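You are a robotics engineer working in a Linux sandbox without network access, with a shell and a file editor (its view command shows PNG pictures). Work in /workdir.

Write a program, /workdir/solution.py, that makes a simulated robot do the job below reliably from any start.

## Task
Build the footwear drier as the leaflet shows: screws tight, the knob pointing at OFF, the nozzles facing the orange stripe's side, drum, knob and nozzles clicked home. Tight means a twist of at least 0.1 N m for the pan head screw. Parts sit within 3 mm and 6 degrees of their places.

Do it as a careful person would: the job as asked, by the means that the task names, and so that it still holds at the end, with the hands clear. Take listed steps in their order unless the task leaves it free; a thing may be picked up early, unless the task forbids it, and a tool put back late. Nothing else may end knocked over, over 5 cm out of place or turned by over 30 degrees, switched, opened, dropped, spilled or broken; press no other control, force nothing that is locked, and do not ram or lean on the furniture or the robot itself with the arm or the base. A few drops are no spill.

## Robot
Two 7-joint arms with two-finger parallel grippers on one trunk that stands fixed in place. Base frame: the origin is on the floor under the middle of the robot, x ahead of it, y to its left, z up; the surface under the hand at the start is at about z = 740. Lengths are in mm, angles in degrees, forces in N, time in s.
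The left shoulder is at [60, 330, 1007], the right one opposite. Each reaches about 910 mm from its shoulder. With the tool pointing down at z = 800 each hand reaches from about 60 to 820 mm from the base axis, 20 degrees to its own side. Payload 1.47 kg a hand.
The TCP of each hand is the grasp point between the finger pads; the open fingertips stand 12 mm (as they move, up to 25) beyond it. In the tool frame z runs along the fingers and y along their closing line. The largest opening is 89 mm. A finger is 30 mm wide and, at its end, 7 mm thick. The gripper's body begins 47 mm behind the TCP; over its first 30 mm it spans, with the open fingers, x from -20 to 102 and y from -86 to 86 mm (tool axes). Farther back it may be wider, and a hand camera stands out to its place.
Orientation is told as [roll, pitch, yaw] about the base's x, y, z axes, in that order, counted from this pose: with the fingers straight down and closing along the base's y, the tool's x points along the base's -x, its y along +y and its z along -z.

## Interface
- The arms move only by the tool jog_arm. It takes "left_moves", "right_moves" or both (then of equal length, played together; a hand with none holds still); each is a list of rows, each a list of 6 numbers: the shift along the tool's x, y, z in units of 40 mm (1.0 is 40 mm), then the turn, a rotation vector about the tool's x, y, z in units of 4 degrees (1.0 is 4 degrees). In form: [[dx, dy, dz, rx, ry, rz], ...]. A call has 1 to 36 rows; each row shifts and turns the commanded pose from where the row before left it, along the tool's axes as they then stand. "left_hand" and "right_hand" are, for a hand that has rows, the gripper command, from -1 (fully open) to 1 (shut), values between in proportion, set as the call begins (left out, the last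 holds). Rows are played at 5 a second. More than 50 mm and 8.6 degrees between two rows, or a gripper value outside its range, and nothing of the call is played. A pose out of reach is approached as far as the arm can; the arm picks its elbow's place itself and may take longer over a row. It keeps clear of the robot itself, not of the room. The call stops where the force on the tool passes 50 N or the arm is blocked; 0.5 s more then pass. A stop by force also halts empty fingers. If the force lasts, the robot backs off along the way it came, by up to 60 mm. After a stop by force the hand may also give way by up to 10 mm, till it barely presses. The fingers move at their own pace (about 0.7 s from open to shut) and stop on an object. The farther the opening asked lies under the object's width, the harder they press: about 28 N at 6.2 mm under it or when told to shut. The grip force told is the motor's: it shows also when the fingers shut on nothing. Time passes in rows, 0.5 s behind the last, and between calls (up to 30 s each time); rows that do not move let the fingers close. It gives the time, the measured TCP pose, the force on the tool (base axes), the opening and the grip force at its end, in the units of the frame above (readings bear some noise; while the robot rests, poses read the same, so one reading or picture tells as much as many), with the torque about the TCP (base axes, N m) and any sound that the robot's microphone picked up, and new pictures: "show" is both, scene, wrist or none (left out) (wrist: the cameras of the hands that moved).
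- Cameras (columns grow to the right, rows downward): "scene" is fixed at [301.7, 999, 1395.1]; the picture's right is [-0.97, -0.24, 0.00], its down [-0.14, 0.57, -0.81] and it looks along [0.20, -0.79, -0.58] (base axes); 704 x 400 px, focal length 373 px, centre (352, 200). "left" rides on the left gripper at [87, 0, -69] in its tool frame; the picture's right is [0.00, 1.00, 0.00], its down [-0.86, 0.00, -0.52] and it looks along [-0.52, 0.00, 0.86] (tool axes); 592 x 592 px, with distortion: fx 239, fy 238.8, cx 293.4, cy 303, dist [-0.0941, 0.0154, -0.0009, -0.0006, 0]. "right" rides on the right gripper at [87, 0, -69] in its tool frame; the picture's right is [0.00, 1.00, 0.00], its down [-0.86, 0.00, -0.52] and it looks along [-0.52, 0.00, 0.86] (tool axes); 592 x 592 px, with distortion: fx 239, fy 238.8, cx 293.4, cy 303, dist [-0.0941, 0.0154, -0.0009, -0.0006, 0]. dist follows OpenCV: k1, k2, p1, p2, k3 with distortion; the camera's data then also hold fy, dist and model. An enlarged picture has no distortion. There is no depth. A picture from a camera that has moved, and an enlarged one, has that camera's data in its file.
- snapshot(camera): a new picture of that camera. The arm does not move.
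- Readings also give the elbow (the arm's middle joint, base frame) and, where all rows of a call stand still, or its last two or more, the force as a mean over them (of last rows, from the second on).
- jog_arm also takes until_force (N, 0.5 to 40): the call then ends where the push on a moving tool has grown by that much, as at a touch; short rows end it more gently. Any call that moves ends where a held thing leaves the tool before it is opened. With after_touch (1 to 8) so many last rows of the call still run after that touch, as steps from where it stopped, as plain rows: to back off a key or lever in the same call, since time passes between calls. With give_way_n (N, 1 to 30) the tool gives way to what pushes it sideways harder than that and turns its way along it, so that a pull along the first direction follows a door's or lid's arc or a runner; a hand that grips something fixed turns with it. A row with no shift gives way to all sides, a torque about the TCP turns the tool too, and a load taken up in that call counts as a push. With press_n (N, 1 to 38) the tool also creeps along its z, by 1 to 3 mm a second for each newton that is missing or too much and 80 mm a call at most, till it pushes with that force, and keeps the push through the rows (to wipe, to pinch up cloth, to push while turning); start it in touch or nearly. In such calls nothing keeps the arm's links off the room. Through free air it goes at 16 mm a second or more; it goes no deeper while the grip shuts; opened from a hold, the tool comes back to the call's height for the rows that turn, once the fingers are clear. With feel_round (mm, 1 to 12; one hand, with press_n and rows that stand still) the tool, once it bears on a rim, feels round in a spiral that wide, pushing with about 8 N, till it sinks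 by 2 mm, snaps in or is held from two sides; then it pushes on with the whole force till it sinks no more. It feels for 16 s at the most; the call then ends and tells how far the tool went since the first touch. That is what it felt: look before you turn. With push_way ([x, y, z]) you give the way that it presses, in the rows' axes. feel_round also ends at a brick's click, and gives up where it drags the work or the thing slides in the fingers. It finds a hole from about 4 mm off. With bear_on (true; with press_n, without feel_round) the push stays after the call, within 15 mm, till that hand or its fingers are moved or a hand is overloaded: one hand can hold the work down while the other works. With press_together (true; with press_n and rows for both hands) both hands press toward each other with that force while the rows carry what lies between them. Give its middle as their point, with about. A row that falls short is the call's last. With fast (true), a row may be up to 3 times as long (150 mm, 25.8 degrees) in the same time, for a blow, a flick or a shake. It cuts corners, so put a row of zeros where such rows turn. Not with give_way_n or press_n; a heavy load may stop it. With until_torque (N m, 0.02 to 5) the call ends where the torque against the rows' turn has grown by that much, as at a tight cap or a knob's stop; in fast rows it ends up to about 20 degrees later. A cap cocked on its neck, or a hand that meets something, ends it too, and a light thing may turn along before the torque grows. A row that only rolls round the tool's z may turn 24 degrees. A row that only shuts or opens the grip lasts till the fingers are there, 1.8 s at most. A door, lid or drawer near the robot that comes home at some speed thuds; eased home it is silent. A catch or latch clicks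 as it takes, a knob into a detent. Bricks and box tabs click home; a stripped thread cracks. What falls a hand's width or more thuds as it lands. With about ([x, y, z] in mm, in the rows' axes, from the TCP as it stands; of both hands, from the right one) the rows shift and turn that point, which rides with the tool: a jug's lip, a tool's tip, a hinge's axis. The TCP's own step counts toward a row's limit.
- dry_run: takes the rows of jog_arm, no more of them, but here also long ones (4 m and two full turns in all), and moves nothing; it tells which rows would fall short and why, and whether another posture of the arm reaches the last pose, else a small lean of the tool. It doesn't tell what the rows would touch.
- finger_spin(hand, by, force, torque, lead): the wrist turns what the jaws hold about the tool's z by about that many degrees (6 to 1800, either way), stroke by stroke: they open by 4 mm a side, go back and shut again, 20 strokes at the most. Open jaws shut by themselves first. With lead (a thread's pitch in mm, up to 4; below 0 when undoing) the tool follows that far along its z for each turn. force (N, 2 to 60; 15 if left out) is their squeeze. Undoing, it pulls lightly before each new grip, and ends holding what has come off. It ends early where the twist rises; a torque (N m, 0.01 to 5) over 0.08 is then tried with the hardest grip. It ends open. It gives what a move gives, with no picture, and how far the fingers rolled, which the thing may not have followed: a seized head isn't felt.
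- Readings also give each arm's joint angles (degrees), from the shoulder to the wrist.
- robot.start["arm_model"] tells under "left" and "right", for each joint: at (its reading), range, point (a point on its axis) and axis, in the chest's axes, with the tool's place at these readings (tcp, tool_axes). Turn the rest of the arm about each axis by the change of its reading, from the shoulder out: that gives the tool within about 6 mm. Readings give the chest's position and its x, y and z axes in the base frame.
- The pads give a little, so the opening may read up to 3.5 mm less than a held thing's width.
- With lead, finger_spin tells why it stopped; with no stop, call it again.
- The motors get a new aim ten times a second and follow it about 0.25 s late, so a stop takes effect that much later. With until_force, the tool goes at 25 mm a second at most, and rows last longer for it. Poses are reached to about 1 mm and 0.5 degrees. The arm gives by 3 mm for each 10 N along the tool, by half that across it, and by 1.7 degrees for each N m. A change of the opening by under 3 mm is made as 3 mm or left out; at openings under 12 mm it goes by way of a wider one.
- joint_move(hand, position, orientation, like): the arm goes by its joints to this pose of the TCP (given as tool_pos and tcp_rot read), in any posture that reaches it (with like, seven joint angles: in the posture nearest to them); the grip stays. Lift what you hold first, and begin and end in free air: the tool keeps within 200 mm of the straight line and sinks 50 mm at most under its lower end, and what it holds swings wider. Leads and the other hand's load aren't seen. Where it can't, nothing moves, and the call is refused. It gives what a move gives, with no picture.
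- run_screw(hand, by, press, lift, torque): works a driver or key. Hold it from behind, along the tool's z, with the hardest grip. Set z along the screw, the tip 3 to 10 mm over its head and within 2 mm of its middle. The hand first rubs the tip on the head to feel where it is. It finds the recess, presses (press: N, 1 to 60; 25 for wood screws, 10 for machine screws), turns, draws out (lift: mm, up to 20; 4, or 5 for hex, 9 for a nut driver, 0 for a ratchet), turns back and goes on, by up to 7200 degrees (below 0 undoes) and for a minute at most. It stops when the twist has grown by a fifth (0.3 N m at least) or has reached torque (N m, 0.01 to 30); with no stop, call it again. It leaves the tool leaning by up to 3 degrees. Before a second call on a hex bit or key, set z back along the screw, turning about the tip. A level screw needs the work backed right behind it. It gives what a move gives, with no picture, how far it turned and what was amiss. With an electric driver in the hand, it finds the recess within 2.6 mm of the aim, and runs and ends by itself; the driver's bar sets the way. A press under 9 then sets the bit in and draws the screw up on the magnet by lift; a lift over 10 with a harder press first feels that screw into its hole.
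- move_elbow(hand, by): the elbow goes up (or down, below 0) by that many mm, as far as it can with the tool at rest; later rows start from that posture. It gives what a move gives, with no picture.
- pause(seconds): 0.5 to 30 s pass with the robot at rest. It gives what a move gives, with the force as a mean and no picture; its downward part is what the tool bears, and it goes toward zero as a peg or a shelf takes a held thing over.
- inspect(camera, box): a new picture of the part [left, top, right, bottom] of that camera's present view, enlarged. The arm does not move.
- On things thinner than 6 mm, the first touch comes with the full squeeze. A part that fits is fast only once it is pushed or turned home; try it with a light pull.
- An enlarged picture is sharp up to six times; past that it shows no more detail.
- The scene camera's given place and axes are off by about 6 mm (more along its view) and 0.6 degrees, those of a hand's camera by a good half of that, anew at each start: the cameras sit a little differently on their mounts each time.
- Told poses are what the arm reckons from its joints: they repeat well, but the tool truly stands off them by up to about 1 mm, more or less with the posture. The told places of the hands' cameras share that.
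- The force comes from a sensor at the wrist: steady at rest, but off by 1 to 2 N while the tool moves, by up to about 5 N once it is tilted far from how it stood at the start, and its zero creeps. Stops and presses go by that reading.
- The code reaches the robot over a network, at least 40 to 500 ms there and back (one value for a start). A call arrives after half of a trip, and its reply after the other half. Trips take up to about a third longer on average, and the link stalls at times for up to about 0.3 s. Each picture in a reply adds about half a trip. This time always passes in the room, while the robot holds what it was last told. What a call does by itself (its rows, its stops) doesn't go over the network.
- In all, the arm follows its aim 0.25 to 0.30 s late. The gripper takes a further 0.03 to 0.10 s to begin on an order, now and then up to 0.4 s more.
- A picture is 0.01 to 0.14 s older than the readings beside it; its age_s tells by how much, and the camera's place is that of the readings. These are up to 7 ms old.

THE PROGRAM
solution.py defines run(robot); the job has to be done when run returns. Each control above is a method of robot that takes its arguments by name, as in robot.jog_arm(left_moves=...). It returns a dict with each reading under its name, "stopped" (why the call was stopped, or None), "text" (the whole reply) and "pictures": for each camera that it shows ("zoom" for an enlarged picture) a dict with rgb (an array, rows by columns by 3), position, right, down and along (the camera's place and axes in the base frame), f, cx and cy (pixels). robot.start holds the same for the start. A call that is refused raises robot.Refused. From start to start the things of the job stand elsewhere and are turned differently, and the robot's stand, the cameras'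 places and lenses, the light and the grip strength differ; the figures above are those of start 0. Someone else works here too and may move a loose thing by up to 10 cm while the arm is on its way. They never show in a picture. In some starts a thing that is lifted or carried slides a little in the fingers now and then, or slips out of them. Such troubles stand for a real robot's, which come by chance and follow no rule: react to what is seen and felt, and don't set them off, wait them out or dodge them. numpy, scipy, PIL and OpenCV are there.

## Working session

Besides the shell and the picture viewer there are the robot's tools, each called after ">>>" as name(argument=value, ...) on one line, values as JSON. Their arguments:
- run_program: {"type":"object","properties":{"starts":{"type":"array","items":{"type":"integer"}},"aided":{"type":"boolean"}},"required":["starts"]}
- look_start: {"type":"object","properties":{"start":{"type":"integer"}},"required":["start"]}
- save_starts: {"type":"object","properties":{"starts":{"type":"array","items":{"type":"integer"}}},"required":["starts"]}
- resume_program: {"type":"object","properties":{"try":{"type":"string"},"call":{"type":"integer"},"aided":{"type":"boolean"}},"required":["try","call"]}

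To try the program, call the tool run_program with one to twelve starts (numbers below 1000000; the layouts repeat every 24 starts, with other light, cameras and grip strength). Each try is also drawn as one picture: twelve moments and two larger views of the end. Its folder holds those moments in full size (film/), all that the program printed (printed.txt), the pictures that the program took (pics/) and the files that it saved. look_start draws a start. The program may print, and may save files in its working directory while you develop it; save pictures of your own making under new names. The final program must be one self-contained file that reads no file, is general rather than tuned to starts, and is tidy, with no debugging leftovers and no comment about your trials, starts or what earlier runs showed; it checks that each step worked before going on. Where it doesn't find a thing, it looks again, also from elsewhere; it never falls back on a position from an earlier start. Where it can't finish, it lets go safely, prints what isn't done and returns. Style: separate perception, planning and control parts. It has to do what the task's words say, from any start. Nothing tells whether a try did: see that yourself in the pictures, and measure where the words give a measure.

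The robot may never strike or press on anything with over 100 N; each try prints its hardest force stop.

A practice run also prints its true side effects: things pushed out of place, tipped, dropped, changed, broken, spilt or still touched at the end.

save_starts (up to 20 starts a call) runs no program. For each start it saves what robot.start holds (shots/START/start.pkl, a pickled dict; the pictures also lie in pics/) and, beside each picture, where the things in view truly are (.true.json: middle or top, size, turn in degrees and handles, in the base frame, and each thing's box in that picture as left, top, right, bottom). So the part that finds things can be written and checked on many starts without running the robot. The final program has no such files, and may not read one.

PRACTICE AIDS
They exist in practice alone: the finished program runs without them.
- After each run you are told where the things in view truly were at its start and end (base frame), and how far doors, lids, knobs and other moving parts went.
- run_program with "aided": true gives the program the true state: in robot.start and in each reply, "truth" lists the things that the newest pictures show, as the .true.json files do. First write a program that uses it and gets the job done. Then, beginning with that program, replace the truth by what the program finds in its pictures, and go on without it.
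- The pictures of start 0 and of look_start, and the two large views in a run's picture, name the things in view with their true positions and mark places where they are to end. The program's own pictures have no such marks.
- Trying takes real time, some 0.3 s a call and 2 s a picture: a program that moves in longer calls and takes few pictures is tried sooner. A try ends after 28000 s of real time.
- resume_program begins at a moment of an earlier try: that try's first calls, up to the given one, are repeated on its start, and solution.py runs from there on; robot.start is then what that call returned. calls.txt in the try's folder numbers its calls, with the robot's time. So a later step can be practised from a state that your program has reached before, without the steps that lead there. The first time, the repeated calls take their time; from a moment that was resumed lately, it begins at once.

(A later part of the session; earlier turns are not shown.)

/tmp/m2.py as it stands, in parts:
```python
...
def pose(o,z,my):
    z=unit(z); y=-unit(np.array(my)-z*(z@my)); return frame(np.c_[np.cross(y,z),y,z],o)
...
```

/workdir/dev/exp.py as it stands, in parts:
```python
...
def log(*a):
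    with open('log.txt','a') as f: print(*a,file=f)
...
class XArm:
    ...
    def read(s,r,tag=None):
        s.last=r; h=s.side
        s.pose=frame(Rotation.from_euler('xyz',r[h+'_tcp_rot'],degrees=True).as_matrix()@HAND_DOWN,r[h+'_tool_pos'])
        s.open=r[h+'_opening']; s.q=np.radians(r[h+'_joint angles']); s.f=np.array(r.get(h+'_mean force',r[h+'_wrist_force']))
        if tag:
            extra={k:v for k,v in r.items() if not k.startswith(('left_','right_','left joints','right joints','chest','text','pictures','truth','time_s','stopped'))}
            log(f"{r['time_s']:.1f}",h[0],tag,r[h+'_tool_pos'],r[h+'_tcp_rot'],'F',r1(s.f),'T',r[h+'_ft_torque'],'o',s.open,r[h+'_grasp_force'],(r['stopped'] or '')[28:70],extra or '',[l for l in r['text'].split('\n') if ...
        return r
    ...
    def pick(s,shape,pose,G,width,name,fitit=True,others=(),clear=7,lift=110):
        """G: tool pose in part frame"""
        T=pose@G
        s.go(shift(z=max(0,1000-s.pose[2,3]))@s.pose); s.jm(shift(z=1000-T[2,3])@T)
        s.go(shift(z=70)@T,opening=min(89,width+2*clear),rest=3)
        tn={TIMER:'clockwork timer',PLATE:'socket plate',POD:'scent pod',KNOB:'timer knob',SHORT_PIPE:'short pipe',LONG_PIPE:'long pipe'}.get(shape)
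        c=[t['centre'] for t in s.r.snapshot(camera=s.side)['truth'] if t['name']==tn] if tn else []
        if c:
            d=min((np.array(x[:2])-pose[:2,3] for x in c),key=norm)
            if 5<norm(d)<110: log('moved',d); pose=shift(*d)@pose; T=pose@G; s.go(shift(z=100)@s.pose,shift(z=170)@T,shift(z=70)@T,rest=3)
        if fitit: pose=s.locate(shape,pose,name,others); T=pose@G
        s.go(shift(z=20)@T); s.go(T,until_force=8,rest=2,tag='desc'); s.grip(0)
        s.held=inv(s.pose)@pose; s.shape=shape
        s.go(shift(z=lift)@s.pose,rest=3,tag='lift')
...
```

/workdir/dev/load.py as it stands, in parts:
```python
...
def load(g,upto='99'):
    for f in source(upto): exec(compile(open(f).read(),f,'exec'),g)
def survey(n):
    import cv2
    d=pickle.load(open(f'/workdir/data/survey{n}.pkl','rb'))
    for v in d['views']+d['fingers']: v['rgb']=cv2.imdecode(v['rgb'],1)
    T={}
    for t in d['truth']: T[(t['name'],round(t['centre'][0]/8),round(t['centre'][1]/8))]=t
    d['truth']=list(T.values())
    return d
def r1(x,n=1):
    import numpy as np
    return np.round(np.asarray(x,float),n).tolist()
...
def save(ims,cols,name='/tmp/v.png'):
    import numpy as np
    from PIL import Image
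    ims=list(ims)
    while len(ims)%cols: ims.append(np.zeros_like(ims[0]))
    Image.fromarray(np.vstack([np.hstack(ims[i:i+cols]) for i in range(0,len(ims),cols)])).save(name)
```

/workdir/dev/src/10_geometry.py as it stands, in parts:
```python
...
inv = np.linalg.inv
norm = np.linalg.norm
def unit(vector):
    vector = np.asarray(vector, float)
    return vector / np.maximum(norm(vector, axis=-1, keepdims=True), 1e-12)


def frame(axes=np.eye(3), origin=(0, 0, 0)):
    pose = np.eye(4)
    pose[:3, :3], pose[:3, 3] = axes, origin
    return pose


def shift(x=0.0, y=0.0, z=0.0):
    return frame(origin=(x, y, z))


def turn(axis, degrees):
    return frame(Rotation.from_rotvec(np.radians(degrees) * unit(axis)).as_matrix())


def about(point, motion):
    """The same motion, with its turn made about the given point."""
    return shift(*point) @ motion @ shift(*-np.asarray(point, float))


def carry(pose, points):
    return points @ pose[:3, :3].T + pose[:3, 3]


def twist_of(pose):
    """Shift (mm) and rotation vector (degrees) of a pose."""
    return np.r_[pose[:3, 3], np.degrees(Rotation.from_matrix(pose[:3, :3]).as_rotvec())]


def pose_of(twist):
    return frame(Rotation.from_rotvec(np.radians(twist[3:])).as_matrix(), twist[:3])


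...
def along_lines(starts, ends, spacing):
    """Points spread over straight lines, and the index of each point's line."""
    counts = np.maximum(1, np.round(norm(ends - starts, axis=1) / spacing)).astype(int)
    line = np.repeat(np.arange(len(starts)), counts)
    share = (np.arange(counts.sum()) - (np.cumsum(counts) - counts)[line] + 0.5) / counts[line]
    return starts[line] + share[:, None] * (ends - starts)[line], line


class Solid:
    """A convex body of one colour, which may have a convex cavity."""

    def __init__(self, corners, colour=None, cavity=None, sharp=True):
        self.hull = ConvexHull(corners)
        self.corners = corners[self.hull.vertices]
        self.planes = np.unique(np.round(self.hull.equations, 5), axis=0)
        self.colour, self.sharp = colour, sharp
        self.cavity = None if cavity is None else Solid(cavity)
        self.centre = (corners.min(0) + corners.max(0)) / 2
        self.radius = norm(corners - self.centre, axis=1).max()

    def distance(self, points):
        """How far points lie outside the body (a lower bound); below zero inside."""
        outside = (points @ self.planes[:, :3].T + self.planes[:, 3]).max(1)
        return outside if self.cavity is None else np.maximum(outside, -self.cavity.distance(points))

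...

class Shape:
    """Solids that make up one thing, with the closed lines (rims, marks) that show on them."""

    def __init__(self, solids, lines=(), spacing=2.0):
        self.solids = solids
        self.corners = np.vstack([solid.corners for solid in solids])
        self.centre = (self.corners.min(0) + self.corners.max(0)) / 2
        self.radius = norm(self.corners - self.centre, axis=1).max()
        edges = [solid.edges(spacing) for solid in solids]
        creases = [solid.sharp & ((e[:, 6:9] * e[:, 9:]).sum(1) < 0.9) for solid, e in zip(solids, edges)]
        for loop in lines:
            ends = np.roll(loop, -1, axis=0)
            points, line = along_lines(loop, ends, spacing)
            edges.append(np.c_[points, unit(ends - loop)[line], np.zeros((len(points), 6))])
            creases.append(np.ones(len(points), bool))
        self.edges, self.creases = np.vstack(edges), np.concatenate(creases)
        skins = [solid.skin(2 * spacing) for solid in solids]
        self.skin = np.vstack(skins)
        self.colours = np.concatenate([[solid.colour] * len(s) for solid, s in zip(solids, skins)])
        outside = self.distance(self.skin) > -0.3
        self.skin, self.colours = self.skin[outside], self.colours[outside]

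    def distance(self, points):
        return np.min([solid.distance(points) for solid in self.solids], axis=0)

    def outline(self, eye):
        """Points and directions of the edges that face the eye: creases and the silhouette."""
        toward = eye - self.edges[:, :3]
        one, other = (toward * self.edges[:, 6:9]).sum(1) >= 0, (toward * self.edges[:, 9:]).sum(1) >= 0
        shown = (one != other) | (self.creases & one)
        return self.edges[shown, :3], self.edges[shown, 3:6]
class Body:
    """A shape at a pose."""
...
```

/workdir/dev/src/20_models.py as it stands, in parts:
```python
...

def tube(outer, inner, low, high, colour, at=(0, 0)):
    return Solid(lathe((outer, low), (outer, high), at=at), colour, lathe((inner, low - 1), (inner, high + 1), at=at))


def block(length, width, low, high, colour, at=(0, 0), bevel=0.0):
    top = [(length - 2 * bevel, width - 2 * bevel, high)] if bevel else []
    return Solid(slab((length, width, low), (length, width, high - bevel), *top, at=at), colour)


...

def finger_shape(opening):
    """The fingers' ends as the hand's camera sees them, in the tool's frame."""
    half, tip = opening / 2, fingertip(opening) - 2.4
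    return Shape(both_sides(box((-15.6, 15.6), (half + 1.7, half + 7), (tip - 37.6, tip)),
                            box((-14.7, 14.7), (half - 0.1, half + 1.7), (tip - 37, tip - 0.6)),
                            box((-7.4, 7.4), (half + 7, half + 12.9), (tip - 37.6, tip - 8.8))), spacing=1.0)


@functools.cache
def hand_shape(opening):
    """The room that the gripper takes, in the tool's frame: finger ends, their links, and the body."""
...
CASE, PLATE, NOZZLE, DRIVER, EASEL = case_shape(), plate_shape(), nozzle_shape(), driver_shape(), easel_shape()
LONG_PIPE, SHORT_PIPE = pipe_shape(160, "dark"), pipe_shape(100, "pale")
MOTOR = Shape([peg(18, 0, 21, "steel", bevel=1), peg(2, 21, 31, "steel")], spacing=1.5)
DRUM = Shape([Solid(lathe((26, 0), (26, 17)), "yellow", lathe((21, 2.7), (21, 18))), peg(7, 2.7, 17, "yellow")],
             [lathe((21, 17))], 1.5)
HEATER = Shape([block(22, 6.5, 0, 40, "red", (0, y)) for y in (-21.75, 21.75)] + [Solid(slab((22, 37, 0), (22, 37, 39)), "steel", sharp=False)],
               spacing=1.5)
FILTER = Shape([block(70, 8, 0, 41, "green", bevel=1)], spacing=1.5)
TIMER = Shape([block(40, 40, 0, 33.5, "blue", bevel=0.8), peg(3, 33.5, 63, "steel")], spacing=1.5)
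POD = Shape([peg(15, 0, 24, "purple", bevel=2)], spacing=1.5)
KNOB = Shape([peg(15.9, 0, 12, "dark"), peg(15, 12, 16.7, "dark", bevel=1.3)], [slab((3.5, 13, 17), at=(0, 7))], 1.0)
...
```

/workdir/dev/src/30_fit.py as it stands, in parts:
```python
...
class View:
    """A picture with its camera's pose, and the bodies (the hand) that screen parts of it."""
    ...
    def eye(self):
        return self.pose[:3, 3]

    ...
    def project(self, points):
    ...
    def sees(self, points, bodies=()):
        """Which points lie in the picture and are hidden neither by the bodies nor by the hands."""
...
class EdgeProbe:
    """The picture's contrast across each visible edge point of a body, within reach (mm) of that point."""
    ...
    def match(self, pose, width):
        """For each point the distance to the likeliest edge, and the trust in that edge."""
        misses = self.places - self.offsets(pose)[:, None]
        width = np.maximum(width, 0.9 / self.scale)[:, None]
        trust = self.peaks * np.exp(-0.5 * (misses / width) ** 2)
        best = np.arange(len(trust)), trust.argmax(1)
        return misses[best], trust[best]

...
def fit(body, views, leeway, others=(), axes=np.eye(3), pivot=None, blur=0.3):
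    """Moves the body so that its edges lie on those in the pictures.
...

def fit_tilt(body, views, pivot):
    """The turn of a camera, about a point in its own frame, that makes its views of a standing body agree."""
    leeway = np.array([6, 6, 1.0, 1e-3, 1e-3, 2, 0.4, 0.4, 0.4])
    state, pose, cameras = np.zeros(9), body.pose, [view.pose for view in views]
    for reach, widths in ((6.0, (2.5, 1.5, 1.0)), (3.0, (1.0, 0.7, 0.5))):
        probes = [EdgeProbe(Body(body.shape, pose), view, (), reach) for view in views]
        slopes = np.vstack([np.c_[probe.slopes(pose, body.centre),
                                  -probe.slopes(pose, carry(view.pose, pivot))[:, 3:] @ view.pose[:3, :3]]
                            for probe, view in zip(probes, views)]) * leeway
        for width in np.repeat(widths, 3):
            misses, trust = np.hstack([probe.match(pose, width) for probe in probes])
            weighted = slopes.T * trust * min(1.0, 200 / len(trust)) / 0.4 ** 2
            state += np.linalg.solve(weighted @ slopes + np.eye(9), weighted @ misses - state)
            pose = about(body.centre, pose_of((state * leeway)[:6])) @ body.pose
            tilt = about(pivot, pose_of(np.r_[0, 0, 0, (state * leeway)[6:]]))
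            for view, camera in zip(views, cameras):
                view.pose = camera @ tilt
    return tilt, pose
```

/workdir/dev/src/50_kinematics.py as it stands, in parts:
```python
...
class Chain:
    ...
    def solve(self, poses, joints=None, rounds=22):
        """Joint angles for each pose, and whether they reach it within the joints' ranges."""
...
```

```bash
cd /workdir && python3 - <<'E'
s=open('dev/src/10_geometry.py').read()
a=s.index('class Shape:'); b=s.index('    def distance(self, points):\n        return np.min')
s=s[:a]+'''class Shape:
    """Solids that make up one thing, with the closed lines (rims, marks) that show on them."""

    def __init__(self, solids, lines=(), spacing=2.0):
        self.solids, self.spacing = solids, spacing
        self.corners = np.vstack([solid.corners for solid in solids] or lines)
        self.centre = (self.corners.min(0) + self.corners.max(0)) / 2
        self.radius = norm(self.corners - self.centre, axis=1).max()
        edges = [solid.edges(spacing) for solid in solids]
        creases = [solid.sharp & ((e[:, 6:9] * e[:, 9:]).sum(1) < 0.9) for solid, e in zip(solids, edges)]
        for loop in lines:
            ends = np.roll(loop, -1, axis=0)
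            points, line = along_lines(loop, ends, spacing)
            edges.append(np.c_[points, unit(ends - loop)[line], np.zeros((len(points), 6))])
            creases.append(np.ones(len(points), bool))
        self.edges, self.creases = np.vstack(edges), np.concatenate(creases)

    @functools.cached_property
    def skin(self):
        points = np.vstack([solid.skin(1.5 * self.spacing) for solid in self.solids])
        return np.random.default_rng(0).permutation(points[self.distance(points) > -0.3])

'''+s[b:]
s=s.replace('"""A convex body of one colour, which may have a convex cavity."""','"""A convex body, which may have a convex cavity. Sharp ones show their creases."""')
s=s.replace('def __init__(self, corners, colour=None, cavity=None, sharp=True):','def __init__(self, corners, cavity=None, sharp=True):').replace('self.colour, self.sharp = colour, sharp','self.sharp = sharp')
open('dev/src/10_geometry.py','w').write(s)
import re
s=open('dev/src/20_models.py').read()
s=re.sub(r',\s*"(dark|pale|steel|orange|yellow|red|green|blue|purple|wood)"\)',')',s)
s=re.sub(r' "(dark|pale|steel|orange|yellow|red|green|blue|purple|wood)",','',s)
s=s.replace(', colour, ',', ').replace(', colour)',')')
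a=s.index('def finger_shape'); b=s.index('@functools.cache')
s=s[:a]+'''def finger_outline(opening):
    """The edges of the wide open fingers that the hand's camera sees best, in the tool's frame."""
    edges = [((-15.1, 0, 7), (-15.1, 0, -25)), ((-12, 0, 9.7), (13, 0, 9.7)), ((-12, 0, -27.4), (11, 0, -27.4)),
             ((15.15, 2.6, 8.85), (15.15, 6.2, 8.85)), ((15.15, 7.1, 8), (15.15, 7.1, 1)),
             ((7.95, 13.45, -6), (7.95, 13.45, -22)), ((-10, 1.85, -27.8), (10, 1.85, -27.8))]
    return Shape([], [(np.array(edge) + (0, opening / 2, 0)) * (1, side, 1) for edge in edges for side in (1, -1)], 1.0)


'''+s[b:]
open('dev/src/20_models.py','w').write(s)
s=open('dev/src/30_fit.py').read()
a=s.index('def fit_tilt')
s=s[:a]+'''def fit_tilt(bodies, views, pivot):
    """The turn of a camera, about a point in its own frame, that makes its views of standing bodies agree."""
    leeway = np.r_[np.tile((6, 6, 1.0, 1e-3, 1e-3, 2), len(bodies)), 0.4, 0.4, 0.4]
    state, cameras = np.zeros(len(leeway)), [view.pose for view in views]
    poses = [body.pose for body in bodies]
    for reach, widths in ((6.0, (2.5, 1.5, 1.0)), (3.0, (1.0, 0.7, 0.5))):
        probes = [(index, EdgeProbe(Body(body.shape, poses[index]), view, (), reach))
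                  for index, body in enumerate(bodies) for view in views]
        slopes = np.vstack([np.c_[np.kron(np.eye(len(bodies))[index], probe.slopes(poses[index], bodies[index].centre)),
                                  -probe.slopes(poses[index], carry(probe.view.pose, pivot))[:, 3:]
                                  @ probe.view.pose[:3, :3]] for index, probe in probes]) * leeway
        for width in np.repeat(widths, 3):
            misses, trust = np.hstack([probe.match(poses[index], width) for index, probe in probes])
            weighted = slopes.T * trust * 200 / max(len(trust), 200) / 0.4 ** 2
            state += np.linalg.solve(weighted @ slopes + np.eye(len(state)), weighted @ misses - state)
            twists = (state * leeway)[:-3].reshape(-1, 6)
            poses = [about(body.centre, pose_of(twist)) @ body.pose for body, twist in zip(bodies, twists)]
            tilt = about(pivot, pose_of(np.r_[0, 0, 0, (state * leeway)[-3:]]))
            for view, camera in zip(views, cameras):
                view.pose = camera @ tilt
    return tilt
'''
open('dev/src/30_fit.py','w').write(s)
E
grep -n '"' dev/src/20_models.py | grep -v '"""'
cat > /tmp/cal.py <<'E'
import sys; sys.path.insert(0,'/workdir/dev')
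from load import *
load(globals(),'30')
def told(p):
    l,_,r=np.linalg.svd(np.c_[p['right'],p['down'],p['along']]); return frame(l@r,p['position'])
res={}; errs=[]
for n in range(24):
    d=survey(n); out=[]
    pics=d['fingers'][:2]
    nom=inv(pics[0]['tool'])@told(pics[0]); o=pics[0]['opening']
    full=d['views'][:6]
    F=finger_outline(o)
    vs=[View(p,nom) for p in pics]
    P,s=fit(Body(F,np.eye(4)),[View(p,nom) for p in full],[4,4,4,.01,.01,.01],blur=.15)
    P1,s1=fit(Body(F,P),vs,[1,1,1,.01,.01,.01],blur=.15)
    mount0=inv(P1)@nom
    bodies=[]
    for name,shape in (('socket plate',PLATE),('drier case',CASE)):
        t=[t for t in d['truth'] if t['name']==name][0]; bodies.append(Body(shape,shift(*t['centre'][:2],740)@turn(Z,t['yaw'])))
    vs=[View(p,p['tool']@mount0,[Body(hand_shape(89),p['tool'])]) for p in full]
    tilt=fit_tilt(bodies,vs,inv(mount0)[:3,3]); mount=mount0@tilt
    for b in bodies:
        q,s2=fit(b,vs,[3,3,3,.01,.01,1]); out+=[r1(q[:3,3]-b.pose[:3,3])]; errs.append(q[:3,3]-b.pose[:3,3])
    res[n]=mount
    if n<8 or s1<.7 or norm(P1[:3,3]-P[:3,3])>.5: print(n,r1(P[:3,3]),round(s,2),r1(P1[:3,3]-P[:3,3]),round(s1,2),r1(twist_of(tilt)[3:],2),*out)
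print(np.mean(errs,0),np.std(errs,0))
pickle.dump(res,open('/workdir/data/mounts.pkl','wb'))
E
python3 /tmp/cal.py
```

```text
0 [0.9, 5.5, 1.3] 0.87 [-0.1, 0.1, -0.0] 0.85 [-0.3, 0.01, -0.33] [-0.3, 1.4, 0.3] [-0.4, 1.4, -1.7]
1 [2.0, -0.8, -0.1] 0.9 [-0.1, 0.1, -0.0] 0.87 [0.11, -0.03, -0.28] [-0.3, 1.2, 0.2] [0.3, 0.4, -1.0]
2 [-2.2, -0.6, 6.3] 0.86 [-0.1, 0.1, 0.0] 0.79 [-0.01, 0.21, -0.41] [-0.7, 0.0, -0.7] [-0.4, -0.3, -2.1]
3 [-0.5, 1.4, -1.0] 0.91 [-0.1, 0.1, -0.0] 0.89 [0.34, -0.04, -0.07] [-0.1, 0.8, 0.5] [0.1, 0.1, -0.1]
4 [3.1, 1.0, -2.5] 0.88 [-0.1, 0.1, -0.0] 0.87 [0.58, -0.28, -0.15] [-1.8, -0.5, 1.6] [-1.3, 0.7, -0.2]
5 [-4.2, 0.0, 0.8] 0.88 [-0.1, 0.1, 0.0] 0.84 [-0.09, 0.21, -0.14] [-0.4, 0.4, -0.5] [-0.6, 0.3, -2.2]
6 [-1.4, -1.2, 3.2] 0.9 [-0.1, 0.1, -0.0] 0.84 [-0.26, 0.22, -0.31] [-1.0, 1.2, 0.5] [-0.2, 0.3, -1.1]
7 [0.8, 2.4, -0.3] 0.9 [-0.1, 0.1, -0.0] 0.88 [-0.12, 0.37, 0.1] [-0.7, 1.2, 0.2] [-0.8, 0.2, -0.7]
[-0.41478379  0.76832817 -0.41987187] [0.57778692 0.65263756 0.87993381]
```

```bash
cd /workdir && cat > /tmp/col.py <<'E'
import sys; sys.path.insert(0,'/workdir/dev')
from load import *
load(globals(),'30')
M=pickle.load(open('/workdir/data/mounts.pkl','rb'))
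K={'drier case':CASE,'socket plate':PLATE,'blower motor':MOTOR,'blower drum':DRUM,'heater block':HEATER,'air filter':FILTER,'clockwork timer':TIMER,'scent pod':POD,'timer knob':KNOB,'long pipe':LONG_PIPE,'short pipe':SHORT_PIPE}
S={k:[] for k in [*K,'all']}
for n in range(24):
    d=survey(n); tabs=[]
    for p in d['views'][:6]:
        v=View(p,p['tool']@M[n],[Body(hand_shape(89),p['tool'])])
        L=np.log(cv2.GaussianBlur(v.rgb.astype(np.float32),(0,0),.7)+8)
        blue=(L[...,2]-L[...,0]>.15)&(L[...,1]-L[...,0]>.06)
        tab=np.median(L[blue],0); tabs.append(tab)
        L=L-tab; Fe=np.stack([L[...,0]-L[...,1],L[...,2]-L[...,1],L.mean(2)],-1)
        g=np.stack(np.meshgrid(np.arange(440,760,3.),np.arange(-300,700,3.),[745.]),-1).reshape(-1,3); g=g[np.random.rand(len(g))<.1]; g=g[v.sees(g)]
        px=np.rint(v.project(g)).astype(int); S['all'].append(Fe[px[:,1],px[:,0]])
        for t in d['truth']:
            if t['name'] in K and t['tilt']==0:
                sh=K[t['name']]; P=shift(*t['centre'][:2],t['foot_top_z'][0])@turn(Z,t['yaw'])
                w=carry(P,((sh.skin-sh.centre)*.85+sh.centre)[:150]); w=w[v.sees(w)]
                px=np.rint(v.project(w)).astype(int); S[t['name']].append(Fe[px[:,1],px[:,0]])
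    if n<6: print(n,[np.rint(np.exp(t)-8).astype(int).tolist() for t in tabs])
S={k:np.vstack(v) for k,v in S.items()}
pickle.dump(S,open('/tmp/col.pkl','wb'))
ims=[]
for k,v in S.items():
    for (i,j,ri,rj) in ((0,1,(-1,2),(-2,1)),(0,2,(-1,2),(-2,1))):
        h=np.histogram2d(v[:,j],v[:,i],bins=150,range=(rj,ri))[0][::-1]; h=np.log1p(h)/np.log1p(h.max())
        im=cv2.resize((255*(1-h)).astype(np.uint8),(300,300),interpolation=cv2.INTER_NEAREST); im=cv2.cvtColor(im,cv2.COLOR_GRAY2RGB)
        im[::50,:]=(255,200,200); im[:,::50]=(255,200,200); im[100,:]=(255,0,0); im[:,100]=(255,0,0); im[:,0]=0; im[0]=0
        cv2.putText(im,k+(' B/G' if j==1 else ' lum'),(5,290),0,.5,(0,0,255)); ims.append(im)
save(ims,6)
E
python3 /tmp/col.py
```

```text
0 [[130, 149, 159], [122, 139, 148], [137, 157, 168], [130, 149, 159], [131, 150, 160], [115, 132, 141]]
1 [[140, 157, 172], [131, 146, 160], [139, 156, 171], [126, 140, 154], [137, 152, 167], [127, 142, 155]]
2 [[131, 150, 167], [133, 152, 169], [140, 160, 178], [132, 151, 168], [127, 145, 161], [126, 144, 159]]
3 [[170, 196, 220], [144, 165, 185], [162, 186, 210], [143, 163, 183], [156, 178, 200], [137, 157, 176]]
4 [[158, 178, 202], [134, 151, 170], [161, 182, 206], [154, 174, 196], [137, 155, 174], [126, 142, 160]]
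5 [[147, 173, 204], [149, 175, 206], [146, 172, 202], [134, 156, 184], [134, 157, 184], [122, 143, 167]]
```

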